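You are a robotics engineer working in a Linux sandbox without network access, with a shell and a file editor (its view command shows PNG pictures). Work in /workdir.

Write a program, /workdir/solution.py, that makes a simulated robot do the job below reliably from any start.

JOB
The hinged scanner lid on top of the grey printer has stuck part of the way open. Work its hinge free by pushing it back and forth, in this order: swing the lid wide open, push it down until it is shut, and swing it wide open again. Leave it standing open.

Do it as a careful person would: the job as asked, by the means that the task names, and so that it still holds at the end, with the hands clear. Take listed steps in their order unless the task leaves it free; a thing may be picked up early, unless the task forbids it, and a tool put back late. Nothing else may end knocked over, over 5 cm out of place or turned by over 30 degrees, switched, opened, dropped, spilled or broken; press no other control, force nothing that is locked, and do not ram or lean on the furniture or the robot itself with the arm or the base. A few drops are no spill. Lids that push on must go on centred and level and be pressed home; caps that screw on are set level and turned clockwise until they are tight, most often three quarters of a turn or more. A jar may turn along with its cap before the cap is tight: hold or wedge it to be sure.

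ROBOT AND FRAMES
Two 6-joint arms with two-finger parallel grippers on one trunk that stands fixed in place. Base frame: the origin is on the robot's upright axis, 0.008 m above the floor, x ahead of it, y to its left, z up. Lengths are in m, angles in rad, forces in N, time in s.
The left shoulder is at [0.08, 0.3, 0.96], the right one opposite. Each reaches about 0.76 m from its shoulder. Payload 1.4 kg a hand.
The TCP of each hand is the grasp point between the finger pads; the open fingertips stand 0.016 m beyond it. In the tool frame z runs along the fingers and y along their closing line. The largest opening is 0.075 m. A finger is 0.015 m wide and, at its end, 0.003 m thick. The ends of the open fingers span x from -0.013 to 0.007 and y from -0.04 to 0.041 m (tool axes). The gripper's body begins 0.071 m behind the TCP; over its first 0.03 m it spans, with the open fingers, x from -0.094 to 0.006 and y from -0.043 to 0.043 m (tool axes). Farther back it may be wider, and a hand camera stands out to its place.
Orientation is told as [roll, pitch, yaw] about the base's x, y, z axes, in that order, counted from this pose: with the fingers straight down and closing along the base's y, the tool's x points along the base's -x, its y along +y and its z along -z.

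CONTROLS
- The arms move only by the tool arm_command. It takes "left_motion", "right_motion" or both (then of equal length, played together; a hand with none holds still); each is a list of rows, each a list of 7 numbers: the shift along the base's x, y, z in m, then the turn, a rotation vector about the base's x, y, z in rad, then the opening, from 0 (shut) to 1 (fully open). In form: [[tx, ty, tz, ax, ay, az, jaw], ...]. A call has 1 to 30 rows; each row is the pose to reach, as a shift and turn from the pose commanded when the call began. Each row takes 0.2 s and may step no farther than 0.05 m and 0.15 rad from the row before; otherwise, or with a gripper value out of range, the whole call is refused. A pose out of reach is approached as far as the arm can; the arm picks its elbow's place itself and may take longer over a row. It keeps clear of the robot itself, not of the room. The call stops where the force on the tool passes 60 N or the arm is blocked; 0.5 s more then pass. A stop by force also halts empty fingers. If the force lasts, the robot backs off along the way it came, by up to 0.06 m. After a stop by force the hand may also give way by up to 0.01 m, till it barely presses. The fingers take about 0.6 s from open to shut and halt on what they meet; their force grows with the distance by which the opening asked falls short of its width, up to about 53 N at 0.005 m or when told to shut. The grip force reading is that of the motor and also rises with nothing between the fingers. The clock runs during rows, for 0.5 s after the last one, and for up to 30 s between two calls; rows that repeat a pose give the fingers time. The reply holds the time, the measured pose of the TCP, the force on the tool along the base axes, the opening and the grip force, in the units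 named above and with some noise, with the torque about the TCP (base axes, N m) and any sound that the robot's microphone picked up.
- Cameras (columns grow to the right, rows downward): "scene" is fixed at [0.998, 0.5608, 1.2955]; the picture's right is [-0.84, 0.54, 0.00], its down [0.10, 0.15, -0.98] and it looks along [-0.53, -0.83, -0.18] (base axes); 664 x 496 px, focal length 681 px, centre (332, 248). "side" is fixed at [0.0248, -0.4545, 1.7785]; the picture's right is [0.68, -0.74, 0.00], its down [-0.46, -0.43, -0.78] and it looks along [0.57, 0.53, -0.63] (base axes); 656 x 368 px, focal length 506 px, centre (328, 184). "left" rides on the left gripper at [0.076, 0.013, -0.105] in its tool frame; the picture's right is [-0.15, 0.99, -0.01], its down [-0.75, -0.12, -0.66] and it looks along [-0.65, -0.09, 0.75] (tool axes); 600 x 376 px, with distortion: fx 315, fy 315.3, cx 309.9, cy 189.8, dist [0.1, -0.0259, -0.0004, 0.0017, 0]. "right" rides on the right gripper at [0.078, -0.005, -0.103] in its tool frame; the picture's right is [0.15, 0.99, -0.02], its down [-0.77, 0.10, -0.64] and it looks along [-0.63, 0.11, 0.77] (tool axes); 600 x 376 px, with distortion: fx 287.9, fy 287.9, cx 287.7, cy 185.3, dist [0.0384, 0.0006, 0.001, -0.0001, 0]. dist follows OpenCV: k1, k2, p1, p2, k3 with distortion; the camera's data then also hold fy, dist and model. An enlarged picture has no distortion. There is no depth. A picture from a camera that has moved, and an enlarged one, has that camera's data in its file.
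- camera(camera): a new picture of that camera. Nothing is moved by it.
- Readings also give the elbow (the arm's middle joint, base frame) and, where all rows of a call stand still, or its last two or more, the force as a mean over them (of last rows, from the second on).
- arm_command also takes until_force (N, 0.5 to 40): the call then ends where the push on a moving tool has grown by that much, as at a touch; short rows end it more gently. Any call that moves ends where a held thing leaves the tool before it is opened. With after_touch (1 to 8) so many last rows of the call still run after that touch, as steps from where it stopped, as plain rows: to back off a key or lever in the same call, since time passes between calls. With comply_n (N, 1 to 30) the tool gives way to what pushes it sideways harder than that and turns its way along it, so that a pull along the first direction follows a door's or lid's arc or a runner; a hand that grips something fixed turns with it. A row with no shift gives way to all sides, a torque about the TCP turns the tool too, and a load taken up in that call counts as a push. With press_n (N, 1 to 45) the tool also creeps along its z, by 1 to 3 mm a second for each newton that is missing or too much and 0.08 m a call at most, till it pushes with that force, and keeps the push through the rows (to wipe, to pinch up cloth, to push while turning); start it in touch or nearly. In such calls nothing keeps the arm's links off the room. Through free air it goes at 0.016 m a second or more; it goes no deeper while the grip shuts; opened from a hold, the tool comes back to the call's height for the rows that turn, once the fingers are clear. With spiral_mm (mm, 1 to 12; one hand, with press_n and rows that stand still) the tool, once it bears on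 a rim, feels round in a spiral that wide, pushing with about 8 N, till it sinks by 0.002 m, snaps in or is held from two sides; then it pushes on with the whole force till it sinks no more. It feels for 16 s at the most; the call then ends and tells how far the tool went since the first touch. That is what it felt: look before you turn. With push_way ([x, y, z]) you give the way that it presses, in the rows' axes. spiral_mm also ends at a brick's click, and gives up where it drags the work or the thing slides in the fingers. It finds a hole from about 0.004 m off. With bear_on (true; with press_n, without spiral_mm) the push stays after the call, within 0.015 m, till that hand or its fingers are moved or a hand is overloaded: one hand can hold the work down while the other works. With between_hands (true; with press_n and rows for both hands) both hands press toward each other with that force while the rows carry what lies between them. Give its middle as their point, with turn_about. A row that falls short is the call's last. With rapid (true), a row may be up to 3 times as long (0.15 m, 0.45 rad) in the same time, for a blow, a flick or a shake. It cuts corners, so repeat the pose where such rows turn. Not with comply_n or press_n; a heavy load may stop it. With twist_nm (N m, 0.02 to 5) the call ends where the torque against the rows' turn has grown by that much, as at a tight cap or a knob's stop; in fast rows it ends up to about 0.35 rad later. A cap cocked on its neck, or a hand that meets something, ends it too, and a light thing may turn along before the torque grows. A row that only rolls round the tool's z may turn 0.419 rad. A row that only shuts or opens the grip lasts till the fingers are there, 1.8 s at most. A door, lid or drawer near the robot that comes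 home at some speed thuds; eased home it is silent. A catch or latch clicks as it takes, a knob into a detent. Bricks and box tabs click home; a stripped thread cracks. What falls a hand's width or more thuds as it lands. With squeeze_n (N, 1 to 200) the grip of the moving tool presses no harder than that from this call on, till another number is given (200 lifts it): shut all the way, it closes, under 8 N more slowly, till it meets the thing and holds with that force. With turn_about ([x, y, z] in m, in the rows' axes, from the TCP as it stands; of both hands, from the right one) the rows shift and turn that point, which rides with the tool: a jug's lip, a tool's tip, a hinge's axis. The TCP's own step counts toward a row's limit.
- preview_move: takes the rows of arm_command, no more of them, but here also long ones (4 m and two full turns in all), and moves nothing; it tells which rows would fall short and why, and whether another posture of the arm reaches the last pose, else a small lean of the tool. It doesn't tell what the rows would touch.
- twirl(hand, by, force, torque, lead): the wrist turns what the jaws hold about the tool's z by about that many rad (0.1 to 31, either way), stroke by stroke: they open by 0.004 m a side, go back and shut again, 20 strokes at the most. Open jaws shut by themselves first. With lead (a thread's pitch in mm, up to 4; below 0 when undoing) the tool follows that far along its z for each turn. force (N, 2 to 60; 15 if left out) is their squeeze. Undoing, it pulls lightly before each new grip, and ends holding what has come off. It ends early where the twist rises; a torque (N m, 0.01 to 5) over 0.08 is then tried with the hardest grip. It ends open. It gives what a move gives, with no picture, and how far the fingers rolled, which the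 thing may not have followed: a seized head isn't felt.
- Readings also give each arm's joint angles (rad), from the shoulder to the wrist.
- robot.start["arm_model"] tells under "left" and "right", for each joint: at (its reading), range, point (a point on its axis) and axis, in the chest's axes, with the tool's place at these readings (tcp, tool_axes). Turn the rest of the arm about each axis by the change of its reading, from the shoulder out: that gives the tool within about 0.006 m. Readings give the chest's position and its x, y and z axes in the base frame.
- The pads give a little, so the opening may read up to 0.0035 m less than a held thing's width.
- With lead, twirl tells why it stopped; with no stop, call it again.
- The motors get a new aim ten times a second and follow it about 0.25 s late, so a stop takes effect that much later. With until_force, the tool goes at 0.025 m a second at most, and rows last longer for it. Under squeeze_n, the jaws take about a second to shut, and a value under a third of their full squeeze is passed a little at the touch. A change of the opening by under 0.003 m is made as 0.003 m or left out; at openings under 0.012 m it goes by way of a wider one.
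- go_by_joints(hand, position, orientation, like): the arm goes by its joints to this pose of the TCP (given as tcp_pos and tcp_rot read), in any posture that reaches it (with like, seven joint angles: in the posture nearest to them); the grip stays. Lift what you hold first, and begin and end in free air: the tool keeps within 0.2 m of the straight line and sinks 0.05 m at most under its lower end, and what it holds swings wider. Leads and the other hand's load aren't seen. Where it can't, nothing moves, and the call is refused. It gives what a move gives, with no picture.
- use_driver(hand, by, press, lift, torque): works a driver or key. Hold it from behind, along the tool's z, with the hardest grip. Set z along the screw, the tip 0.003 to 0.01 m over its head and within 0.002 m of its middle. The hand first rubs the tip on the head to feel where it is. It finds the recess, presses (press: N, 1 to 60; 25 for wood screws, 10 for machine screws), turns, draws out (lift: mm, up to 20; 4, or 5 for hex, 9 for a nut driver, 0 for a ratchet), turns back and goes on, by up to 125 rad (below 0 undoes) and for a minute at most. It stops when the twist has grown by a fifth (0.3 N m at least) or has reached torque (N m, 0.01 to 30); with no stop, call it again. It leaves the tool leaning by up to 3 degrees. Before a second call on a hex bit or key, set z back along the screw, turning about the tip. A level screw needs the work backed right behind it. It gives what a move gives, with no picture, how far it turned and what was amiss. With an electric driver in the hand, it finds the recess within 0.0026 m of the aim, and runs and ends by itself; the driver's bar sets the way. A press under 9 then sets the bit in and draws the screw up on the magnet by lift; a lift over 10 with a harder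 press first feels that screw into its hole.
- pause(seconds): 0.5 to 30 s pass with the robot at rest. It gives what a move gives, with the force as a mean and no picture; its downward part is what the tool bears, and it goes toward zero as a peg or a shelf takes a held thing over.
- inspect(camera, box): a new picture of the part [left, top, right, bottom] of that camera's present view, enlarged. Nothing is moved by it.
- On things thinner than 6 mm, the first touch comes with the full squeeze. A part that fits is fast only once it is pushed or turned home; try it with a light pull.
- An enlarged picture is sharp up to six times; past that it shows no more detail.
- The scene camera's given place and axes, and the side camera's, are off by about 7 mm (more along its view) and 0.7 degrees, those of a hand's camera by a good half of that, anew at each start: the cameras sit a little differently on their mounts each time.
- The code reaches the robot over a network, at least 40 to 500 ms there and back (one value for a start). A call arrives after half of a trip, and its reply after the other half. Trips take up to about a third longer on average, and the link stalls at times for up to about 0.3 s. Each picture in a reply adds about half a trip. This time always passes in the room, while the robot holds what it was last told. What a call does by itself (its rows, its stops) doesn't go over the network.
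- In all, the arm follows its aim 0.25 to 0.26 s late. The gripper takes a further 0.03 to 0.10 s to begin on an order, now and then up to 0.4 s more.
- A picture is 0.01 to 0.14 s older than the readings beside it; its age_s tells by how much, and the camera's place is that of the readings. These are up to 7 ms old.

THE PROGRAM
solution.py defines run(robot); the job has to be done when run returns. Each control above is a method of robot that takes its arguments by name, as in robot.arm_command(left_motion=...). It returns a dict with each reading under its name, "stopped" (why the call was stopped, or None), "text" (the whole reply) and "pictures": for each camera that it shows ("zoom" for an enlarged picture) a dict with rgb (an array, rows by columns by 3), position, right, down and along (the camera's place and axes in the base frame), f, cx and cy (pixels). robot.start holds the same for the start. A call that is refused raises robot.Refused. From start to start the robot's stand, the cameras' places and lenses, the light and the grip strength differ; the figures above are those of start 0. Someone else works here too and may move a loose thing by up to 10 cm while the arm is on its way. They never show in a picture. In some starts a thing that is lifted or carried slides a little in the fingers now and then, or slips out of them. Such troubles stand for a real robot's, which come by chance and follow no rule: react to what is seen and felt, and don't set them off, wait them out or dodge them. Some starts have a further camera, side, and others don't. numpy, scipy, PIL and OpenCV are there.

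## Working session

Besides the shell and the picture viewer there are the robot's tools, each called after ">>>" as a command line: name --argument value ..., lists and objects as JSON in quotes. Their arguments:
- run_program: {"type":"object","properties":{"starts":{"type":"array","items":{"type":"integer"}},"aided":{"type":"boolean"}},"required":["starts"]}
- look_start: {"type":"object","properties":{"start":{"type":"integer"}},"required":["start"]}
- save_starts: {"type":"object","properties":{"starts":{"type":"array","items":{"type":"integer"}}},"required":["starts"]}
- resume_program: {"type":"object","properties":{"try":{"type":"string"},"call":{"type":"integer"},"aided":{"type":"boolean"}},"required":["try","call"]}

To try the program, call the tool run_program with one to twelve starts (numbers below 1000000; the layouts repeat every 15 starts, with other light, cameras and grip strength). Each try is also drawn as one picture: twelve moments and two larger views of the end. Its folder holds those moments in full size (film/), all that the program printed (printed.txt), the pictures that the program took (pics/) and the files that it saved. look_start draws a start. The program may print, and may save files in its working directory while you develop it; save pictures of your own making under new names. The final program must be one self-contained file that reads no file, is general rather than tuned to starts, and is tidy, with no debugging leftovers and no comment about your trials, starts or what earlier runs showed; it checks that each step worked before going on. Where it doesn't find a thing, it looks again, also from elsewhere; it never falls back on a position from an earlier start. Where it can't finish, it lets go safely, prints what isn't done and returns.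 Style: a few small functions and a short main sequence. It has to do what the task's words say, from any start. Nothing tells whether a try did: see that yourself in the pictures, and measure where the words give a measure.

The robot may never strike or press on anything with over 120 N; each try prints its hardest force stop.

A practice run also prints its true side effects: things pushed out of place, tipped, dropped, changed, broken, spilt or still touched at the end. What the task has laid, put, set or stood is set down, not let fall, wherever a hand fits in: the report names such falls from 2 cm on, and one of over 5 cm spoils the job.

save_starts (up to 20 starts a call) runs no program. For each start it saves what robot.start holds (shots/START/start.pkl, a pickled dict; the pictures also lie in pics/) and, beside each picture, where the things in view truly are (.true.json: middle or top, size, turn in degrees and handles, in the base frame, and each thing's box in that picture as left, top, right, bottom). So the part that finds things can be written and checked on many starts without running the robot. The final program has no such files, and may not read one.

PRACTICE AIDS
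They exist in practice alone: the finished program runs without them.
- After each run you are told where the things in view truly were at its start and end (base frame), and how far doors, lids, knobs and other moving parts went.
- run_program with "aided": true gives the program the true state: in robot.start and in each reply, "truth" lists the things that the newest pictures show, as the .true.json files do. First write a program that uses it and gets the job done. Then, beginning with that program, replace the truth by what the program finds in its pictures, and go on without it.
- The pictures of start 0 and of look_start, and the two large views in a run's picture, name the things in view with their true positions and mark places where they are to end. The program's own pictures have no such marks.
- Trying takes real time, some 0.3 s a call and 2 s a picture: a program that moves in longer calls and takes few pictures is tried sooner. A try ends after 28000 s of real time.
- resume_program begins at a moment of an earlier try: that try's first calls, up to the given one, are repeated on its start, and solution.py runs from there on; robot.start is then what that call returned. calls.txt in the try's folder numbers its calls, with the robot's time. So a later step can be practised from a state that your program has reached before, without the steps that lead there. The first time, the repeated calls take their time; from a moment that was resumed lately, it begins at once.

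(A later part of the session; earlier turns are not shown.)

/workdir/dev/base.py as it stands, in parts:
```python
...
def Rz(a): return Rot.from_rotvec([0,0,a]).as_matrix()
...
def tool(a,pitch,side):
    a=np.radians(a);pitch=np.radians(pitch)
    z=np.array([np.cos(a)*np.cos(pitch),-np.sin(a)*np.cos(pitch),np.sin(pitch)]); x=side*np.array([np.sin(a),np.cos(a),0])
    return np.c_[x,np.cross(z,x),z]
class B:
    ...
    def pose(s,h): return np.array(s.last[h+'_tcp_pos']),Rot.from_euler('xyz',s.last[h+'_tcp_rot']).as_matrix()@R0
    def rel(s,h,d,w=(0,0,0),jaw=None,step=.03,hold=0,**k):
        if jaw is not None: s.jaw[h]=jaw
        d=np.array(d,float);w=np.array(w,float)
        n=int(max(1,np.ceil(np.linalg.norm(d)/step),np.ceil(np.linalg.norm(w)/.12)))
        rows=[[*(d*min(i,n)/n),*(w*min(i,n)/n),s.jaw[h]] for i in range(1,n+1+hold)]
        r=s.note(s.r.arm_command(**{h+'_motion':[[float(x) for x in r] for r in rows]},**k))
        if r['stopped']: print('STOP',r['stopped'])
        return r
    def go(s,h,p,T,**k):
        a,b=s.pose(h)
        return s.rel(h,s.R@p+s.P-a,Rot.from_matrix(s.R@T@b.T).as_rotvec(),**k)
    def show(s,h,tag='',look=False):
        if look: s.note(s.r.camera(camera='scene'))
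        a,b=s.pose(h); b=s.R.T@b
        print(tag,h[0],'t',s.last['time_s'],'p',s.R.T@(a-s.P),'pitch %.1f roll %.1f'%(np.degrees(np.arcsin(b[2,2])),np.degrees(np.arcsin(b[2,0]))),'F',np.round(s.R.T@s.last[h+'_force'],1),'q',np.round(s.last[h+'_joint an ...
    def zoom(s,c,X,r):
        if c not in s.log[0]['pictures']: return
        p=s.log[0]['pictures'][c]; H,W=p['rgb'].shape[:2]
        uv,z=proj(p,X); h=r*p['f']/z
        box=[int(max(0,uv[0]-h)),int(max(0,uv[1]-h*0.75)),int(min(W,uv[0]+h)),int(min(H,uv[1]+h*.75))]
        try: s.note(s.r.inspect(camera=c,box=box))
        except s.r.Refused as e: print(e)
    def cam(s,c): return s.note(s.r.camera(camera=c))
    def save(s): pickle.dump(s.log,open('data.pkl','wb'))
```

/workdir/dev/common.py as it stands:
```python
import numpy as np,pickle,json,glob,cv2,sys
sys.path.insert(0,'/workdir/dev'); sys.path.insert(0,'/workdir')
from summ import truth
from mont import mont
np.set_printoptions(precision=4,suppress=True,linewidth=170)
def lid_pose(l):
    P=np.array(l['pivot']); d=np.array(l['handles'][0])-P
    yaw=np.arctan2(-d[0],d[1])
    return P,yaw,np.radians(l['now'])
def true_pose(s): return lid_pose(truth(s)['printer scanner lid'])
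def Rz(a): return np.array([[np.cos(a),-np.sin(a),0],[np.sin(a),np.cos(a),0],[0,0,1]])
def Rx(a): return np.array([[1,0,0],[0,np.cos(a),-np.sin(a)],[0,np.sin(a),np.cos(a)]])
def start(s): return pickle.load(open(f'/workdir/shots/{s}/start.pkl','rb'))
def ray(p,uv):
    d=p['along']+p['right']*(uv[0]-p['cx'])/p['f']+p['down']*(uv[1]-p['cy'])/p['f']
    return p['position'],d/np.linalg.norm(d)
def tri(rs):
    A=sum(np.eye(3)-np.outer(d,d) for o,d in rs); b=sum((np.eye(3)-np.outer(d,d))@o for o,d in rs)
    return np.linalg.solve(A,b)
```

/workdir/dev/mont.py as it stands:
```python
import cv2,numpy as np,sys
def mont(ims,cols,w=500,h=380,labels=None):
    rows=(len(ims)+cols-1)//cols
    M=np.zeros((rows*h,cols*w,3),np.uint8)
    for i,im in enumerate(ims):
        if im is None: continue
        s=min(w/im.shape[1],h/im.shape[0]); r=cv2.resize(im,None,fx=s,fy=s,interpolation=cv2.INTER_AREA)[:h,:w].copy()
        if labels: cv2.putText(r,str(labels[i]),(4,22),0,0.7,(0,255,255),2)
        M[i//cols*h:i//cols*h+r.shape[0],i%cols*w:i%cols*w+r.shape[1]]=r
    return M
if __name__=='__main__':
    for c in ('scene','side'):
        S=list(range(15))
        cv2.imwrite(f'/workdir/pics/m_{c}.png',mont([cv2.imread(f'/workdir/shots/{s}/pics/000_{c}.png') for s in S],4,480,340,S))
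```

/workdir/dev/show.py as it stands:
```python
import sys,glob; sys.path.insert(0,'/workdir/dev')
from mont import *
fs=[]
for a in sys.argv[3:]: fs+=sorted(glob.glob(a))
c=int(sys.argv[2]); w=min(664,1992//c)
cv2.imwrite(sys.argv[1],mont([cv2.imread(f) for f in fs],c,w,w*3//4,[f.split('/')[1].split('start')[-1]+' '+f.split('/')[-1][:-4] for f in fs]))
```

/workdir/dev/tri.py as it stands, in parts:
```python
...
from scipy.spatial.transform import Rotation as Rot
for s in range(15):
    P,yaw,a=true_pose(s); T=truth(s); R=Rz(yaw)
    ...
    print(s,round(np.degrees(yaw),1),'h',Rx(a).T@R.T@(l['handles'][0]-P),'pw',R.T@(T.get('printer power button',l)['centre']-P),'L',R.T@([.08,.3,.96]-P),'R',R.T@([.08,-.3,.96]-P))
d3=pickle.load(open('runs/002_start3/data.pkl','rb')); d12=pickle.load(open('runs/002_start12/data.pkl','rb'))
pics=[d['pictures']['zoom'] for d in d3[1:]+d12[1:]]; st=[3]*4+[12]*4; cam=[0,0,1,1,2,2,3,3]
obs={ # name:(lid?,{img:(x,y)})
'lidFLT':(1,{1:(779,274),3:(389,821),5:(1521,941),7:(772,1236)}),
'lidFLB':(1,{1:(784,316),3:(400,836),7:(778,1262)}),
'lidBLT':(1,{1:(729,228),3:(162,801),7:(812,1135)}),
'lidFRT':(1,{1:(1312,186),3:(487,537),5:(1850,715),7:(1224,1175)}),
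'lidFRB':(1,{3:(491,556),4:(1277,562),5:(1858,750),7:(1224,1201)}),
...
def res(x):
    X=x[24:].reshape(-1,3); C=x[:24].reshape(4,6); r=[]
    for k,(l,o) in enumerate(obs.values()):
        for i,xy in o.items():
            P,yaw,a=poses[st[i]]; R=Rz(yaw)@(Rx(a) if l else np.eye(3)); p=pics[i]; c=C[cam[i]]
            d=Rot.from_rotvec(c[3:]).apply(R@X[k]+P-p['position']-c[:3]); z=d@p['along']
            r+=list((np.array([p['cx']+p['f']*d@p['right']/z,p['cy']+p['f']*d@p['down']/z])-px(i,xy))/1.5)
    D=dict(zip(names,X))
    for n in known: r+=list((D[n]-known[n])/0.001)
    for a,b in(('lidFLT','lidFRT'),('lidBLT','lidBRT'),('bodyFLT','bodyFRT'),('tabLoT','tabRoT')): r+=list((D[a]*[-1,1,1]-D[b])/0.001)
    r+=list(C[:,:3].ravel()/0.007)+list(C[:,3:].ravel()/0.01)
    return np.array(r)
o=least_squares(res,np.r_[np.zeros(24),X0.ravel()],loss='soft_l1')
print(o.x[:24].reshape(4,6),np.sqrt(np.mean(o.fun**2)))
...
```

View /workdir/pics/z4.png

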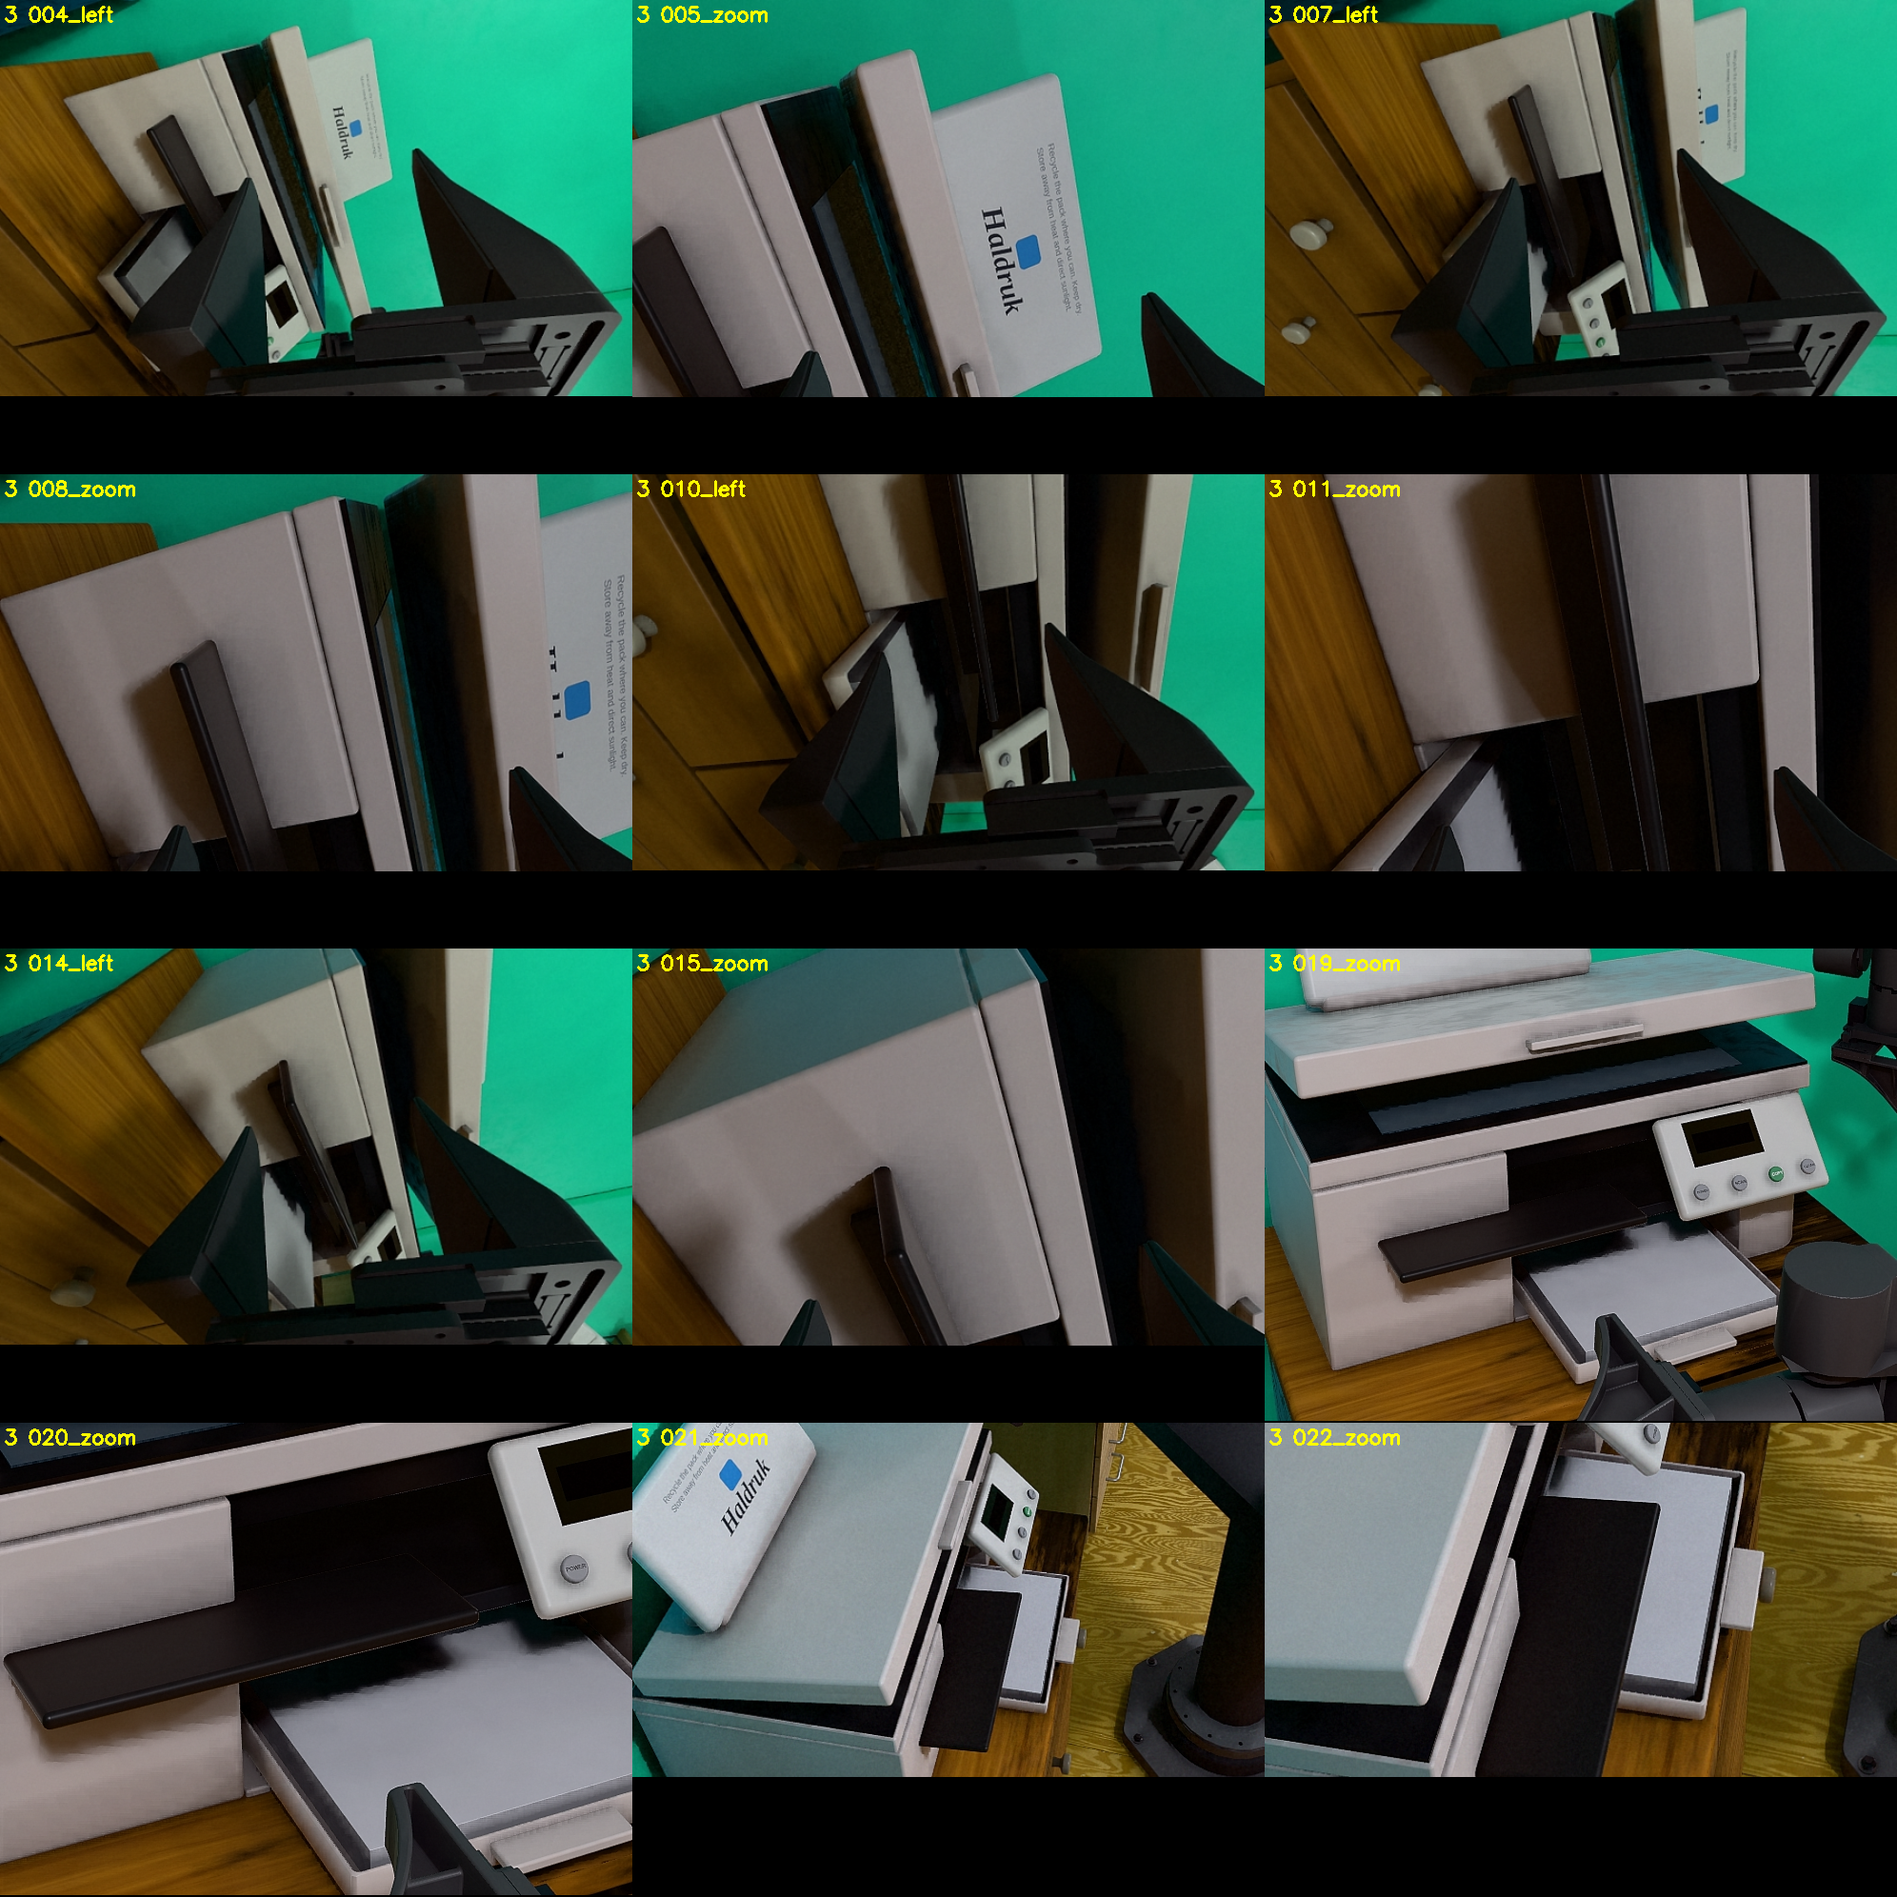

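View /workdir/pics/z5.png

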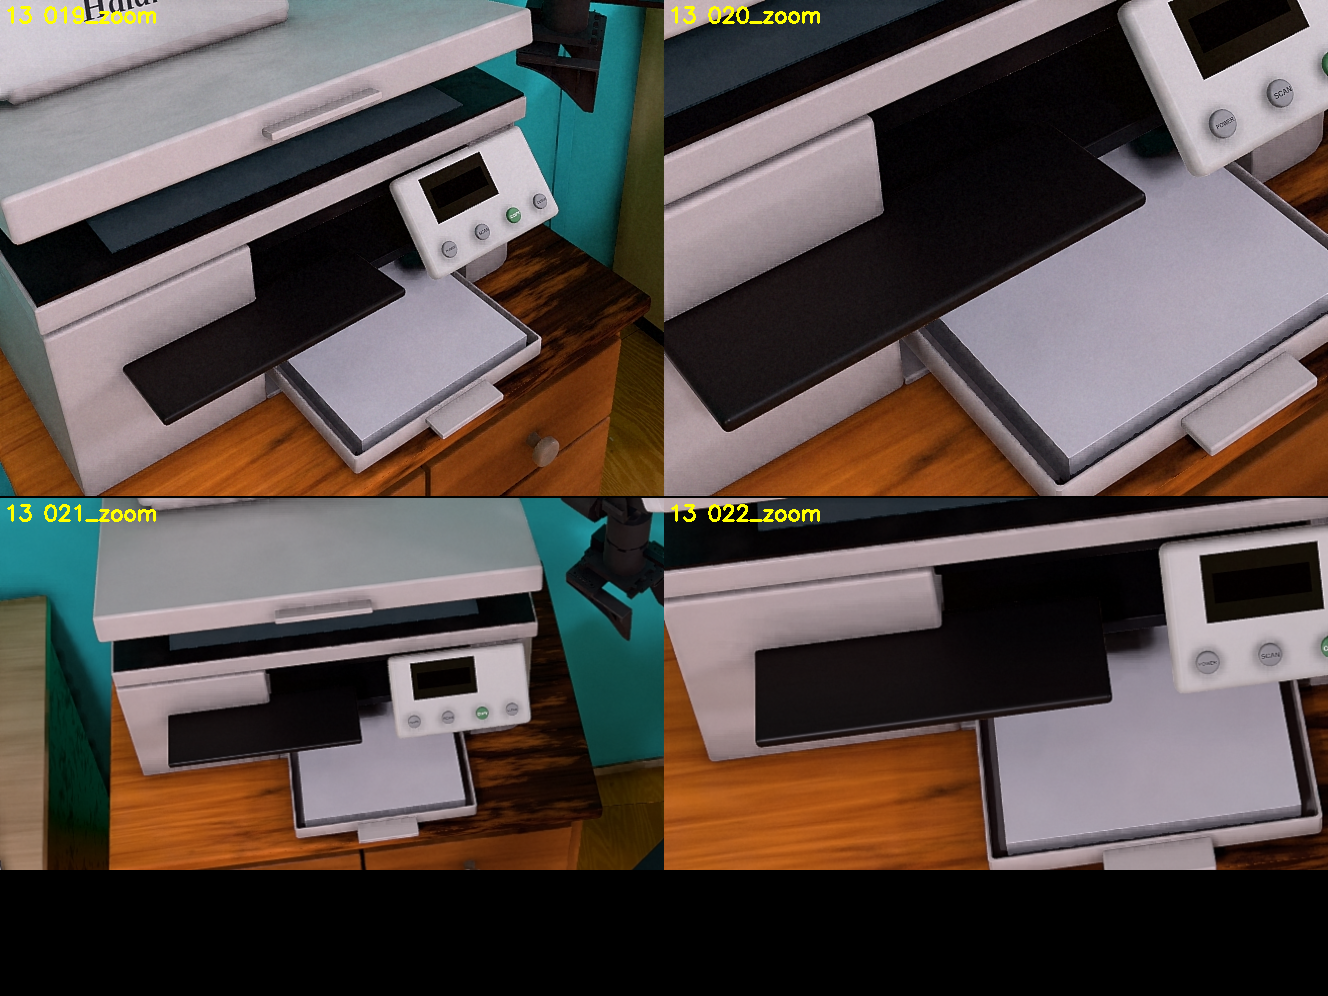

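```bash
cd /workdir; cat > dev/tri2.py <<'E'
src=open('/workdir/dev/tri.py').read()
src=src[:src.index('for s in range(15)')]+src[src.index('d3=pickle'):]
add='''
def zs(f): return [d['pictures']['zoom'] for d in pickle.load(open(f,'rb')) if 'zoom' in d.get('pictures',{})][-4:]
pics+=zs('runs/005_start13/data.pkl')+zs('runs/005_start3/data.pkl'); st+=[13]*4+[3]*4; cam+=[4,4,5,5,0,0,1,1]
def add(n,l,o):
    obs.setdefault(n,(l,{}))[1].update(o)
add('lidFLT',1,{8:(3,201),10:(94,618),12:(1320,1077),14:(897,1719)})
add('lidFLB',1,{8:(15,245),10:(99,642),12:(1326,1119),14:(907,1735)})
add('lidFRT',1,{8:(532,11),10:(543,567),12:(1847,992)})
add('lidFRB',1,{8:(531,43),10:(542,590),12:(1848,1026)})
add('bodyFLT',0,{8:(36,308),10:(112,675),12:(1334,1186),14:(916,1773)})
add('bodyFLB',0,{8:(45,336),10:(116,690),12:(1337,1214)})
add('bodyFRT',0,{8:(525,98),10:(537,621),12:(1842,1083)})
add('bodyFRB',0,{8:(525,120),10:(537,637),12:(1843,1105)})
add('copy',0,{8:(514,215),10:(482,713),12:(1809,1195)})
add('power',0,{8:(449,249),9:(1223,123),10:(414,721),11:(1207,662),12:(1733,1213),13:(585,1597)})
add('panTL',0,{8:(389,181),10:(387,656),11:(1158,541),12:(1683,1138)})
add('panTR',0,{8:(516,125),10:(528,642),12:(1833,1111)})
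add('panBL',0,{8:(435,279),9:(1196,176),10:(397,738),11:(1175,694),12:(1714,1244),13:(552,1649)})
add('panBR',0,{8:(560,212),10:(531,722),12:(1864,1209)})
add('footFL',0,{8:(84,494),10:(143,775),11:(711,762),12:(1358,1396)})
add('footFR',0,{8:(506,267),12:(1826,1262)})
add('pillarT',0,{8:(248,245),9:(872,115),10:(267,672),11:(935,570),12:(1534,1175),13:(234,1524)})
add('pillarM',0,{8:(255,301),9:(884,213),10:(270,703),11:(941,626),12:(1536,1233),13:(239,1629)})
add('pillarB',0,{8:(268,395),9:(903,387),12:(1541,1346),13:(247,1832)})
add('shelfBL',0,{8:(123,366),10:(169,716),11:(755,651),12:(1404,1264),13:(4,1686),14:(936,1775)})
add('shelfFLB',0,{8:(165,425),9:(727,432),10:(169,767),11:(757,747),12:(1427,1306),13:(47,1761),14:(1005,1784)})
add('shelfFRT',0,{8:(405,289),9:(1145,194),10:(361,738),11:(1111,693),12:(1677,1238),13:(487,1640),14:(1039,1623),15:(1691,1531)})
add('trayFLT',0,{8:(355,457),10:(295,828),11:(989,858),12:(1606,1391),14:(1060,1737),15:(1736,1737)})
add('trayFRT',0,{8:(541,337),10:(477,806),11:(1322,818),14:(1088,1603),15:(1777,1499)})
add('glassFL',0,{8:(110,252),10:(169,649),12:(1404,1155)})
add('glassFR',0,{8:(463,104),10:(478,613),12:(1774,1083)})
add('scrTL',0,{8:(419,179),10:(412,663),11:(1200,555),12:(1713,1141)})
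add('scrTR',0,{8:(479,152),10:(474,656),11:(1318,541),12:(1782,1129)})
add('scrBL',0,{8:(438,224),10:(416,699),11:(1207,624),12:(1728,1189)})
add('scrBR',0,{8:(499,193),10:(478,692),11:(1322,609),12:(1797,1173)})
def px(i,xy):
    sc=min(664/pics[i]['rgb'].shape[1],(496 if i<8 else 498)/pics[i]['rgb'].shape[0])
    if i<8: return (np.array(xy)-[i%3*664,i//3*496])/sc
    if i<12: return (np.array(xy)-[i%2*664,(i-8)//2*498])/sc
    j=i-4; return (np.array(xy)*1992/1932-[j%3*664,j//3*498])/sc
'''
a=src.index('def px'); b=src.index('poses=')
src=src[:a]+add+src[b:]
src=src.replace('(3,12)}','(3,12,13)}').replace('x[24:]','x[36:]').replace('x[:24]','x[:36]').replace('reshape(4,6)','reshape(6,6)').replace('zeros(24)','zeros(36)')
exec(src)
E
python3 dev/tri2.py | paste - -
```

```text
[[ 0.0076  0.0054 -0.0076  0.0141 -0.0118 -0.0047]	 [-0.0004 -0.0015  0.0012  0.0012  0.0018 -0.0042]
 [-0.0012  0.0096  0.01   -0.0159 -0.0018 -0.0162]	 [ 0.0032 -0.0015 -0.0011 -0.0042 -0.0021  0.0017]
 [-0.0003  0.0055  0.0077  0.0082 -0.0098  0.0013]	 [-0.0005  0.0017 -0.0007  0.0047 -0.0004 -0.0037]] 0.9162293329030186
lidFLT [0.2748 0.3081 0.0355]	lidFLB [ 0.2748  0.3095 -0.0012]
lidBLT [0.2736 0.0116 0.0369]	lidFRT [-0.2753  0.3085  0.0355]
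lidFRB [-0.2742  0.3096 -0.0011]	lidBRT [-0.2737  0.0116  0.0369]
bodyFLT [ 0.2724  0.3012 -0.011 ]	bodyFLB [ 0.2733  0.3078 -0.0352]
bodyFRT [-0.2722  0.3009 -0.0111]	bodyFRB [-0.2733  0.3019 -0.0375]
blackFRT [-0.2694  0.2992 -0.006 ]	supTL [0.2223 0.0477 0.2149]
supTR [-0.1063  0.0552  0.2147]	supBR [-0.1023  0.0998  0.0504]
supBL [0.2224 0.1006 0.0526]	tabLoT [0.0593 0.3283 0.0155]
tabRoT [-0.0597  0.3272  0.0163]	tabLoB [0.0594 0.3278 0.0095]
tabRoB [-0.0593  0.3264  0.0101]	tabLiT [0.0594 0.3108 0.0169]
tabRiT [-0.0599  0.3115  0.0175]	glassFL [ 0.2007  0.2749 -0.008 ]
glassFR [-0.199   0.2769 -0.0055]	panTL [-0.075   0.3047 -0.0397]
panTR [-0.2545  0.3114 -0.037 ]	panBL [-0.0752  0.3796 -0.1192]
panBR [-0.2541  0.3828 -0.1141]	scrTL [-0.1031  0.3186 -0.0417]
scrTR [-0.1874  0.3189 -0.0412]	scrBL [-0.1028  0.3526 -0.0766]
scrBR [-0.186   0.3529 -0.0758]	copy [-0.1899  0.3728 -0.095 ]
power [-0.1     0.3728 -0.0951]	logo [0.0596 0.0812 0.1405]
footFL [ 0.2735  0.306  -0.2358]	footFR [-0.2529  0.3096 -0.2285]
pillarT [ 0.0839  0.3015 -0.0416]	pillarM [ 0.0858  0.3063 -0.1043]
pillarB [ 0.0873  0.3095 -0.2353]	shelfBL [ 0.2184  0.3072 -0.1043]
shelfFLB [ 0.2184  0.3912 -0.103 ]	shelfFRT [-0.0289  0.3905 -0.0965]
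trayFLT [ 0.0712  0.4415 -0.2083]	trayFRT [-0.1716  0.4435 -0.2075]
```

```bash
cd /workdir; python3 - <<'E'
s=open('dev/base.py').read()
s=s.replace("'lid',s.lid['now'] if look else '')","s.state() if look else '')")
s+='''    def state(s):
        P=np.array(s.lid['pivot']); d=np.array(s.lid['handles'][0])-P; y=np.arctan2(-d[0],d[1])
        return 'lid %.1f mid %s yaw %.1f'%(s.lid['now'],s.R.T@(P+Rz(y)@[0,.18,0]-s.P)-[0,.18,0],np.degrees(y-np.arctan2(s.R[1,0],s.R[0,0])))
    def rebase(s):
        s.P=np.array(s.lid['pivot']); d=np.array(s.lid['handles'][0])-s.P; s.R=Rz(np.arctan2(-d[0],d[1]))
    def fix(s,h,T,g=1.):
        return g*Rot.from_matrix(s.R@T@s.pose(h)[1].T).as_rotvec()
'''
open('dev/base.py','w').write(s)
E
cat dev/base.py > solution.py; cat >> solution.py <<'E'
def run(robot):
    b=B(robot)
    try: exp(b)
    finally: b.save()
def exp(b):
    TR=tool(60,0,-1); TL=tool(88,0,1)
    b.rel('left',[0,0,.1])
    b.go('left',[.1,.52,0],TL)
    b.go('left',[.035,.44,-.1],TL); b.go('left',[.035,.44,-.1],TL); b.show('left'); b.cam('left')
    b.go('left',[.035,.365,-.103],TL,step=.015); b.show('left'); b.cam('left')
    b.rel('left',[0,0,0],jaw=0,hold=5); b.show('left',look=True); print(b.last['left_finger_gap'],b.last['left_gripper_force'])
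    b.zoom('side',b.pose('left')[0],.15)
    p0=b.pose('left')[0]; tot=0
    for i in range(14):
        r=b.rel('left',b.R@[0,.01,0],step=.004,hold=2); tot+=.01; b.show('left','%.3f gap %.4f'%(tot,b.last['left_finger_gap']),look=True)
        if (b.R.T@(b.lid['pivot']-b.P))[1]>.036 or r['stopped']: break
    b.zoom('side',b.pose('left')[0],.15)
    b.rel('left',b.R@[0,(b.R.T@(b.pose('left')[0]-p0))[1]-tot,0],step=.01,hold=2); b.show('left',look=True)
    b.rel('left',[0,0,0],jaw=1,hold=4); b.show('left',look=True)
E
```

```text
(no output)
```

>>> run_program --starts '[3,5]' --aided true

```text
start 3: the program ran to its end; ended at 38 s after 43 calls; force stops 0; side effects: none; picture: runs/006_start3/film.png
truly, at the start (base frame, m): printer scanner lid middle [0.803, -0.052, 1.031], turned to 10.8 degrees (shut 0.0, open 36.0); printer clean button middle [0.464, -0.096, 0.872], slid to -0.0 (shut 0.0, open 0.003); printer copy button middle [0.488, -0.064, 0.872], slid to -0.0 (shut 0.0, open 0.003); printer scan button middle [0.516, -0.029, 0.872], slid to -0.0 (shut 0.0, open 0.003); printer power button middle [0.544, 0.007, 0.872], slid to -0.0 (shut 0.0, open 0.003); dresser top right drawer middle [0.561, -0.086, 0.598], slid to 0.0 (shut 0.0, open 0.304); paper stack middle [0.636, -0.001, 0.754], turned -128.0 degrees; printer paper tray middle [0.645, -0.008, 0.742], slid to 0.0 (shut 0.0, open 0.17); shredder mode dial middle [0.486, 0.376, 0.469], turned to 0.0 degrees (shut 0.0, open 120.0)
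truly, at the end (base frame, m): printer scanner lid middle [0.817, -0.059, 1.031], turned to 10.8 degrees (shut 0.0, open 36.0); printer power button middle [0.56, 0.007, 0.872], slid to -0.0 (shut 0.0, open 0.003); printer scan button middle [0.531, -0.028, 0.872], slid to -0.0 (shut 0.0, open 0.003); paper stack middle [0.652, -0.004, 0.754], turned -129.0 degrees; printer copy button middle [0.502, -0.063, 0.872], slid to -0.0 (shut 0.0, open 0.003); printer clean button middle [0.477, -0.094, 0.872], slid to -0.0 (shut 0.0, open 0.003); printer paper tray middle [0.66, -0.011, 0.742], slid to 0.0 (shut 0.0, open 0.17); printer middle [0.766, -0.033, 0.846], turned -129.0 degrees; dresser top left drawer middle [0.746, 0.148, 0.598], slid to 0.0 (shut 0.0, open 0.304); dresser top right drawer middle [0.561, -0.086, 0.598], slid to 0.0 (shut 0.0, open 0.304)
truly, parts that move: printer scanner lid turns from 0 (shut) to 36 (open) degrees: 10.8 at the start, 10.8 to 10.8 on the way, 10.8 at the end; printer clean button slides from 0 (shut) to 3 (open) mm: -0 at the start, -0 to -0 on the way, -0 at the end; printer copy button slides from 0 (shut) to 3 (open) mm: -0 at the start, -0 to -0 on the way, -0 at the end; printer scan button slides from 0 (shut) to 3 (open) mm: -0 at the start, -0 to -0 on the way, -0 at the end; printer power button slides from 0 (shut) to 3 (open) mm: -0 at the start, -0 to -0 on the way, -0 at the end; dresser top right drawer slides from 0 (shut) to 304 (open) mm: 0 at the start, 0 to 0 on the way, 0 at the end; printer paper tray slides from 0 (shut) to 170 (open) mm: 0 at the start, 0 to 0 on the way, 0 at the end; shredder mode dial turns from 0 (shut) to 120 (open) degrees: 0 at the start, 0 to 0 on the way, 0 at the end
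0 gap 0.0000 l t 18.2 p [ 0.034  0.391 -0.11 ] pitch -0.6 roll 1.2 F [ 1.3 -3.8 -2.6] q [ 0.28  1.02  0.    2.01 -1.45  1.23 -1.6 ] lid 10.8 mid [ 0.005 -0.015  0.   ] yaw -1.4
0.040 gap 0.0000 l t 20.0 p [ 0.034  0.399 -0.113] pitch -1.6 roll 0.9 F [ 0.3 -3.3 -2. ] q [ 0.28  1.    0.    2.05 -1.45  1.23 -1.6 ] lid 10.8 mid [ 0.005 -0.015  0.   ] yaw -1.4
0.050 gap 0.0000 l t 20.9 p [ 0.034  0.399 -0.113] pitch -1.6 roll 0.9 F [ 1.5 -3.6 -2.2] q [ 0.28  1.    0.    2.05 -1.45  1.23 -1.6 ] lid 10.8 mid [ 0.005 -0.015  0.   ] yaw -1.4
0.060 gap 0.0000 l t 22.3 p [ 0.035  0.405 -0.111] pitch -2.1 roll 0.7 F [ 1.1 -3.2 -2. ] q [ 0.27  0.99  0.    2.07 -1.45  1.22 -1.6 ] lid 10.8 mid [ 0.005 -0.015  0.   ] yaw -1.4
0.070 gap 0.0000 l t 23.6 p [ 0.036  0.41  -0.109] pitch -2.4 roll 0.6 F [ 1.8 -3.8 -2.3] q [ 0.26  0.97  0.    2.1  -1.45  1.2  -1.6 ] lid 10.8 mid [ 0.005 -0.015  0.   ] yaw -1.4
0.080 gap 0.0000 l t 25.0 p [ 0.036  0.416 -0.11 ] pitch -3.0 roll 0.4 F [ 0.8 -3.9 -2.4] q [ 0.25  0.96  0.    2.13 -1.45  1.2  -1.6 ] lid 10.8 mid [ 0.005 -0.015  0.   ] yaw -1.4
0.090 gap 0.0000 l t 26.3 p [ 0.037  0.421 -0.11 ] pitch -3.5 roll 0.1 F [ 0.8 -1.3  0.7] q [ 0.25  0.94  0.    2.15 -1.45  1.2  -1.6 ] lid 10.8 mid [ 0.005 -0.015  0.   ] yaw -1.4
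0.100 gap 0.0000 l t 27.7 p [ 0.038  0.426 -0.109] pitch -3.8 roll 0.0 F [ 1.4 -3.6 -2.2] q [ 0.24  0.92  0.    2.17 -1.45  1.18 -1.6 ] lid 10.8 mid [ 0.005 -0.015  0.   ] yaw -1.4
0.110 gap 0.0000 l t 29.4 p [ 0.038  0.434 -0.104] pitch -4.2 roll -0.0 F [ 0.4 -3.4 -1.4] q [ 0.23  0.89  0.    2.21 -1.45  1.17 -1.6 ] lid 10.8 mid [ 0.005 -0.015  0.   ] yaw -1.4
0.120 gap 0.0000 l t 30.4 p [ 0.038  0.434 -0.104] pitch -4.2 roll -0.0 F [ 0.9 -2.9 -2. ] q [ 0.23  0.89  0.    2.21 -1.45  1.17 -1.6 ] lid 10.8 mid [ 0.005 -0.015  0.   ] yaw -1.4
0.130 gap 0.0000 l t 32.2 p [ 0.039  0.442 -0.107] pitch -5.2 roll -0.4 F [ 0.6 -2.7 -2. ] q [ 0.22  0.88  0.    2.24 -1.45  1.16 -1.6 ] lid 10.8 mid [ 0.005 -0.015  0.   ] yaw -1.4
0.140 gap 0.0000 l t 33.2 p [ 0.039  0.442 -0.107] pitch -5.2 roll -0.4 F [ 0.3 -4.2 -2.1] q [ 0.22  0.88  0.    2.24 -1.45  1.16 -1.6 ] lid 10.8 mid [ 0.005 -0.015  0.   ] yaw -1.4
 l t 35.8 p [ 0.041  0.381 -0.073] pitch 0.4 roll 2.0 F [-0.1  3.   3.1] q [ 0.27  0.93  0.    1.99 -1.36  1.21 -1.6 ] lid 10.8 mid [ 0.005 -0.015  0.   ] yaw -1.4
 l t 38.0 p [ 0.041  0.381 -0.074] pitch 0.4 roll 2.0 F [-0.6  2.6  1.8] q [ 0.27  0.93  0.    1.99 -1.36  1.21 -1.6 ] lid 10.8 mid [ 0.005 -0.015  0.   ] yaw -1.4

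start 5: the program ran to its end; ended at 28 s after 29 calls; force stops 0; side effects: none; picture: runs/006_start5/film.png
truly, at the start (base frame, m): printer scanner lid middle [0.792, -0.183, 1.032], turned to 13.3 degrees (shut 0.0, open 36.0); printer clean button middle [0.448, -0.177, 0.868], slid to -0.0 (shut 0.0, open 0.003); printer copy button middle [0.477, -0.149, 0.868], slid to -0.0 (shut 0.0, open 0.003); printer scan button middle [0.509, -0.118, 0.868], slid to -0.0 (shut 0.0, open 0.003); printer power button middle [0.542, -0.086, 0.868], slid to -0.0 (shut 0.0, open 0.003); dresser top right drawer middle [0.546, -0.181, 0.594], slid to 0.0 (shut 0.0, open 0.304); paper stack middle [0.632, -0.108, 0.749], turned -136.0 degrees; printer paper tray middle [0.64, -0.116, 0.737], slid to 0.0 (shut 0.0, open 0.17); shredder mode dial middle [0.536, 0.287, 0.465], turned to 0.0 degrees (shut 0.0, open 120.0)
truly, at the end (base frame, m): printer scanner lid middle [0.76, -0.155, 1.032], turned to 13.1 degrees (shut 0.0, open 36.0); printer power button middle [0.507, -0.067, 0.868], slid to -0.0 (shut 0.0, open 0.003); paper stack middle [0.598, -0.085, 0.749], turned -134.0 degrees; printer paper tray middle [0.606, -0.092, 0.737], slid to 0.0003 (shut 0.0, open 0.17); printer scan button middle [0.476, -0.099, 0.868], slid to -0.0 (shut 0.0, open 0.003); printer clean button middle [0.417, -0.16, 0.868], slid to -0.0 (shut 0.0, open 0.003); printer copy button middle [0.445, -0.131, 0.868], slid to -0.0 (shut 0.0, open 0.003); printer middle [0.71, -0.124, 0.841], turned -134.0 degrees; dresser top left drawer middle [0.762, 0.024, 0.594], slid to 0.0 (shut 0.0, open 0.304); dresser top right drawer middle [0.546, -0.181, 0.594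], slid to 0.0 (shut 0.0, open 0.304); dresser middle drawer middle [0.648, -0.072, 0.443], slid to 0.0 (shut 0.0, open 0.304)
truly, parts that move: printer scanner lid turns from 0 (shut) to 36 (open) degrees: 13.3 at the start, 13.1 to 13.3 on the way, 13.1 at the end; printer clean button slides from 0 (shut) to 3 (open) mm: -0 at the start, -0 to -0 on the way, -0 at the end; printer copy button slides from 0 (shut) to 3 (open) mm: -0 at the start, -0 to -0 on the way, -0 at the end; printer scan button slides from 0 (shut) to 3 (open) mm: -0 at the start, -0 to -0 on the way, -0 at the end; printer power button slides from 0 (shut) to 3 (open) mm: -0 at the start, -0 to -0 on the way, -0 at the end; dresser top right drawer slides from 0 (shut) to 304 (open) mm: 0 at the start, 0 to 0 on the way, 0 at the end; printer paper tray slides from 0 (shut) to 170 (open) mm: 0 at the start, 0 to 0.6 on the way, 0.3 at the end; shredder mode dial turns from 0 (shut) to 120 (open) degrees: 0 at the start, 0 to 0 on the way, 0 at the end
 l t 8.8 p [ 0.036  0.439 -0.1  ] pitch 0.3 roll 0.4 F [ 0.9 -0.3  3.1] q [ 0.4   1.02  0.    1.98 -1.44  1.21 -1.57] 
 l t 10.4 p [ 0.035  0.366 -0.099] pitch 0.7 roll 0.3 F [-2.   4.5  2.3] q [ 0.46  1.15  0.    1.61 -1.21  1.26 -1.57] 
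 l t 12.7 p [ 0.036  0.366 -0.107] pitch -0.2 roll -1.9 F [-2.3  4.8  5.4] q [ 0.46  1.16  0.    1.61 -1.19  1.27 -1.54] lid 13.3 mid [0. 0. 0.] yaw 0.0
0.0125 54.5
0.010 gap 0.0120 l t 14.4 p [ 0.037  0.367 -0.106] pitch -1.0 roll -2.0 F [  5.2 -15.8   0.1] q [ 0.46  1.14  0.    1.62 -1.18  1.27 -1.54] lid 13.2 mid [0. 0. 0.] yaw 0.0
0.020 gap 0.0112 l t 16.1 p [ 0.037  0.37  -0.108] pitch -2.5 roll -2.1 F [  9.5 -33.8   0.7] q [ 0.46  1.13  0.    1.64 -1.15  1.27 -1.55] lid 13.2 mid [0. 0. 0.] yaw 0.0
0.030 gap 0.0109 l t 17.7 p [ 0.035  0.375 -0.108] pitch -3.0 roll -2.0 F [  9.7 -38.7  -0.5] q [ 0.46  1.11  0.    1.67 -1.15  1.28 -1.55] lid 13.2 mid [-0.001  0.004  0.   ] yaw 0.3
0.040 gap 0.0109 l t 19.4 p [ 0.032  0.386 -0.108] pitch -3.0 roll -2.0 F [  5.1 -29.5   0. ] q [ 0.46  1.08  0.    1.74 -1.2   1.28 -1.55] lid 13.2 mid [-0.002  0.016  0.   ] yaw 0.9
0.050 gap 0.0109 l t 21.0 p [ 0.031  0.395 -0.109] pitch -3.1 roll -2.0 F [  4.6 -31.8   0.5] q [ 0.45  1.07  0.    1.78 -1.22  1.28 -1.55] lid 13.2 mid [-0.003  0.023  0.   ] yaw 1.2
0.060 gap 0.0109 l t 22.7 p [ 0.029  0.405 -0.109] pitch -3.0 roll -2.1 F [  3.1 -32.3   0.4] q [ 0.45  1.05  0.    1.84 -1.26  1.28 -1.55] lid 13.1 mid [-0.004  0.033  0.   ] yaw 1.7
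0.070 gap 0.0109 l t 24.3 p [ 0.027  0.413 -0.109] pitch -3.0 roll -2.1 F [  3.5 -32.   -0.3] q [ 0.44  1.03  0.    1.88 -1.29  1.27 -1.55] lid 13.1 mid [-0.005  0.042  0.   ] yaw 1.7
 l t 26.1 p [ 0.028  0.41  -0.108] pitch -2.8 roll -2.0 F [-6.7  6.3 11.2] q [ 0.45  1.04  0.    1.87 -1.28  1.27 -1.55] lid 13.1 mid [-0.005  0.042  0.   ] yaw 1.7
 l t 27.7 p [ 0.027  0.41  -0.107] pitch -3.0 roll -2.2 F [-0.3  0.6  0.3] q [ 0.45  1.03  0.    1.87 -1.28  1.28 -1.55] lid 13.1 mid [-0.005  0.042  0.   ] yaw 1.7
```

```bash
cd /workdir; head -7 runs/006_start3/printed.txt; python3 dev/show.py pics/z6.png 3 'runs/006_start3/pics/00[1-9]_left.png' $(ls runs/006_start3/pics/*zoom.png | head -1) 'runs/006_start5/pics/00[1-9]_left.png' $(ls runs/006_start5/pics/*zoom.png | head -1); python3 - <<'E'
import pickle
L=pickle.load(open('/workdir/runs/006_start3/data.pkl','rb'))
seen=set()
for r in L:
    for l in r['text'].split('\n'):
        k=l[:12]
        if k not in seen: seen.add(k); print(l[:300])
print(set(k for r in L for k in r))
E
```

```text
 l t 8.4 p [ 0.052  0.459 -0.086] pitch -3.9 roll -1.7 F [0.4 0.8 5.7] q [ 0.16  0.8   0.    2.3  -1.45  1.09 -1.58] 
 l t 10.5 p [ 0.049  0.378 -0.083] pitch 3.6 roll 2.9 F [-6.5 28.2 12.6] q [ 0.28  1.02  0.    1.93 -1.45  1.27 -1.6 ] 
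 l t 12.9 p [ 0.037  0.364 -0.084] pitch 4.1 roll 2.8 F [-1.   1.8  1.3] q [ 0.3   1.04  0.    1.88 -1.44  1.25 -1.6 ] lid 10.8 mid [ 0.005 -0.015  0.   ] yaw -1.4
0.0 40.2
0.010 gap 0.0000 l t 14.8 p [ 0.035  0.372 -0.093] pitch 2.7 roll 2.3 F [-0.4 -2.1 -2.3] q [ 0.3   1.04  0.    1.92 -1.44  1.25 -1.6 ] lid 10.8 mid [ 0.005 -0.015  0.   ] yaw -1.4
0.020 gap 0.0000 l t 16.5 p [ 0.035  0.381 -0.103] pitch 1.2 roll 1.8 F [ 0.9 -3.7 -3. ] q [ 0.29  1.04  0.    1.96 -1.45  1.24 -1.6 ] lid 10.8 mid [ 0.005 -0.015  0.   ] yaw -1.4
0.030 gap 0.0000 l t 18.2 p [ 0.034  0.391 -0.11 ] pitch -0.6 roll 1.2 F [ 1.3 -3.8 -2.6] q [ 0.28  1.02  0.    2.01 -1.45  1.23 -1.6 ] lid 10.8 mid [ 0.005 -0.015  0.   ] yaw -1.4
time_s: 0.0
left_tcp_pos: [0.3926, 0.3015, 0.8916]
left_tcp_rot: [0.007, 0.017, -0.005]
left_force: [-0.4, 0.0, 0.3]
left_ft_torque: [0.02, 0.02, -0.01]
left_finger_gap: 0.0751
left_gripper_force: 0.0
left_joint angles: [0.0, 0.459, 0.0, 1.614, 1.084, 1.578, -0.005]
left_elbow: [0.197, 0.2999, 1.197]
right_tcp_pos: [0.397, -0.2991, 0.8839]
right_tcp_rot: [0.007, 0.0, 0.005]
right_force: [-0.2, 0.2, 0.4]
right_ft_torque: [-0.01, -0.01, 0.0]
right_finger_gap: 0.0751
right_gripper_force: 0.1
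right_joint angles: [-0.002, 0.468, 0.0, 1.63, 1.044, 1.564, -0.005]
right_elbow: [0.1992, -0.2998, 1.1959]
chest position: [0.0, -0.0, 0.9599]
chest axes: [[1.0, 0.0, 0.0], [0.0, 1.0, 0.0], [0.0, 0.0, 1.0]]
time_s: 1.4
left joints allow a turn about the tool's z of: [2.094, -2.094]
time_s: 6.2
time_s: 7.6
left hand out of reach, approached as far as the arm can: row 4 (row 4: joint 4 at its end (1 is at the shoulder); short by 0.011 m and 0.017 rad)
time_s: 8.4
taken
time_s: 10.5
time_s: 12.9
left_mean force: [-3.44, 1.79, 1.75]
right_mean force: [0.07, -0.18, -0.11]
3.87 times; it has an f, cx and cy of its own
time_s: 14.8
time_s: 16.5
time_s: 18.2
time_s: 20.0
time_s: 20.9
time_s: 22.3
time_s: 23.6
time_s: 25.0
time_s: 26.3
time_s: 27.7
time_s: 29.4
time_s: 30.4
time_s: 32.2
time_s: 33.2
time_s: 35.8
time_s: 38.0
{"left joints allow a turn about the tool's z of", 'left_finger_gap', 'left_mean force', 'chest axes', 'truth', 'right_mean force', 'left hand out of reach, approached as far as the arm can', 'left_joint angles', 'left_ft_torque', 'right_finger_gap', 'right_tcp_pos', 'left_force', 'right_ft_torque', 'left_gripper_force', 'right_force', 'right_joint angles', 'left_tcp_pos', 'right_elbow', 'text', 'right_gripper_force', 'stopped', 'taken', '3.87 times; it has an f, cx and cy of its own', 'arm_model', 'left_elbow', 'pictures', 'chest position', 'time_s', 'left_tcp_rot', 'right_tcp_rot'}
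```

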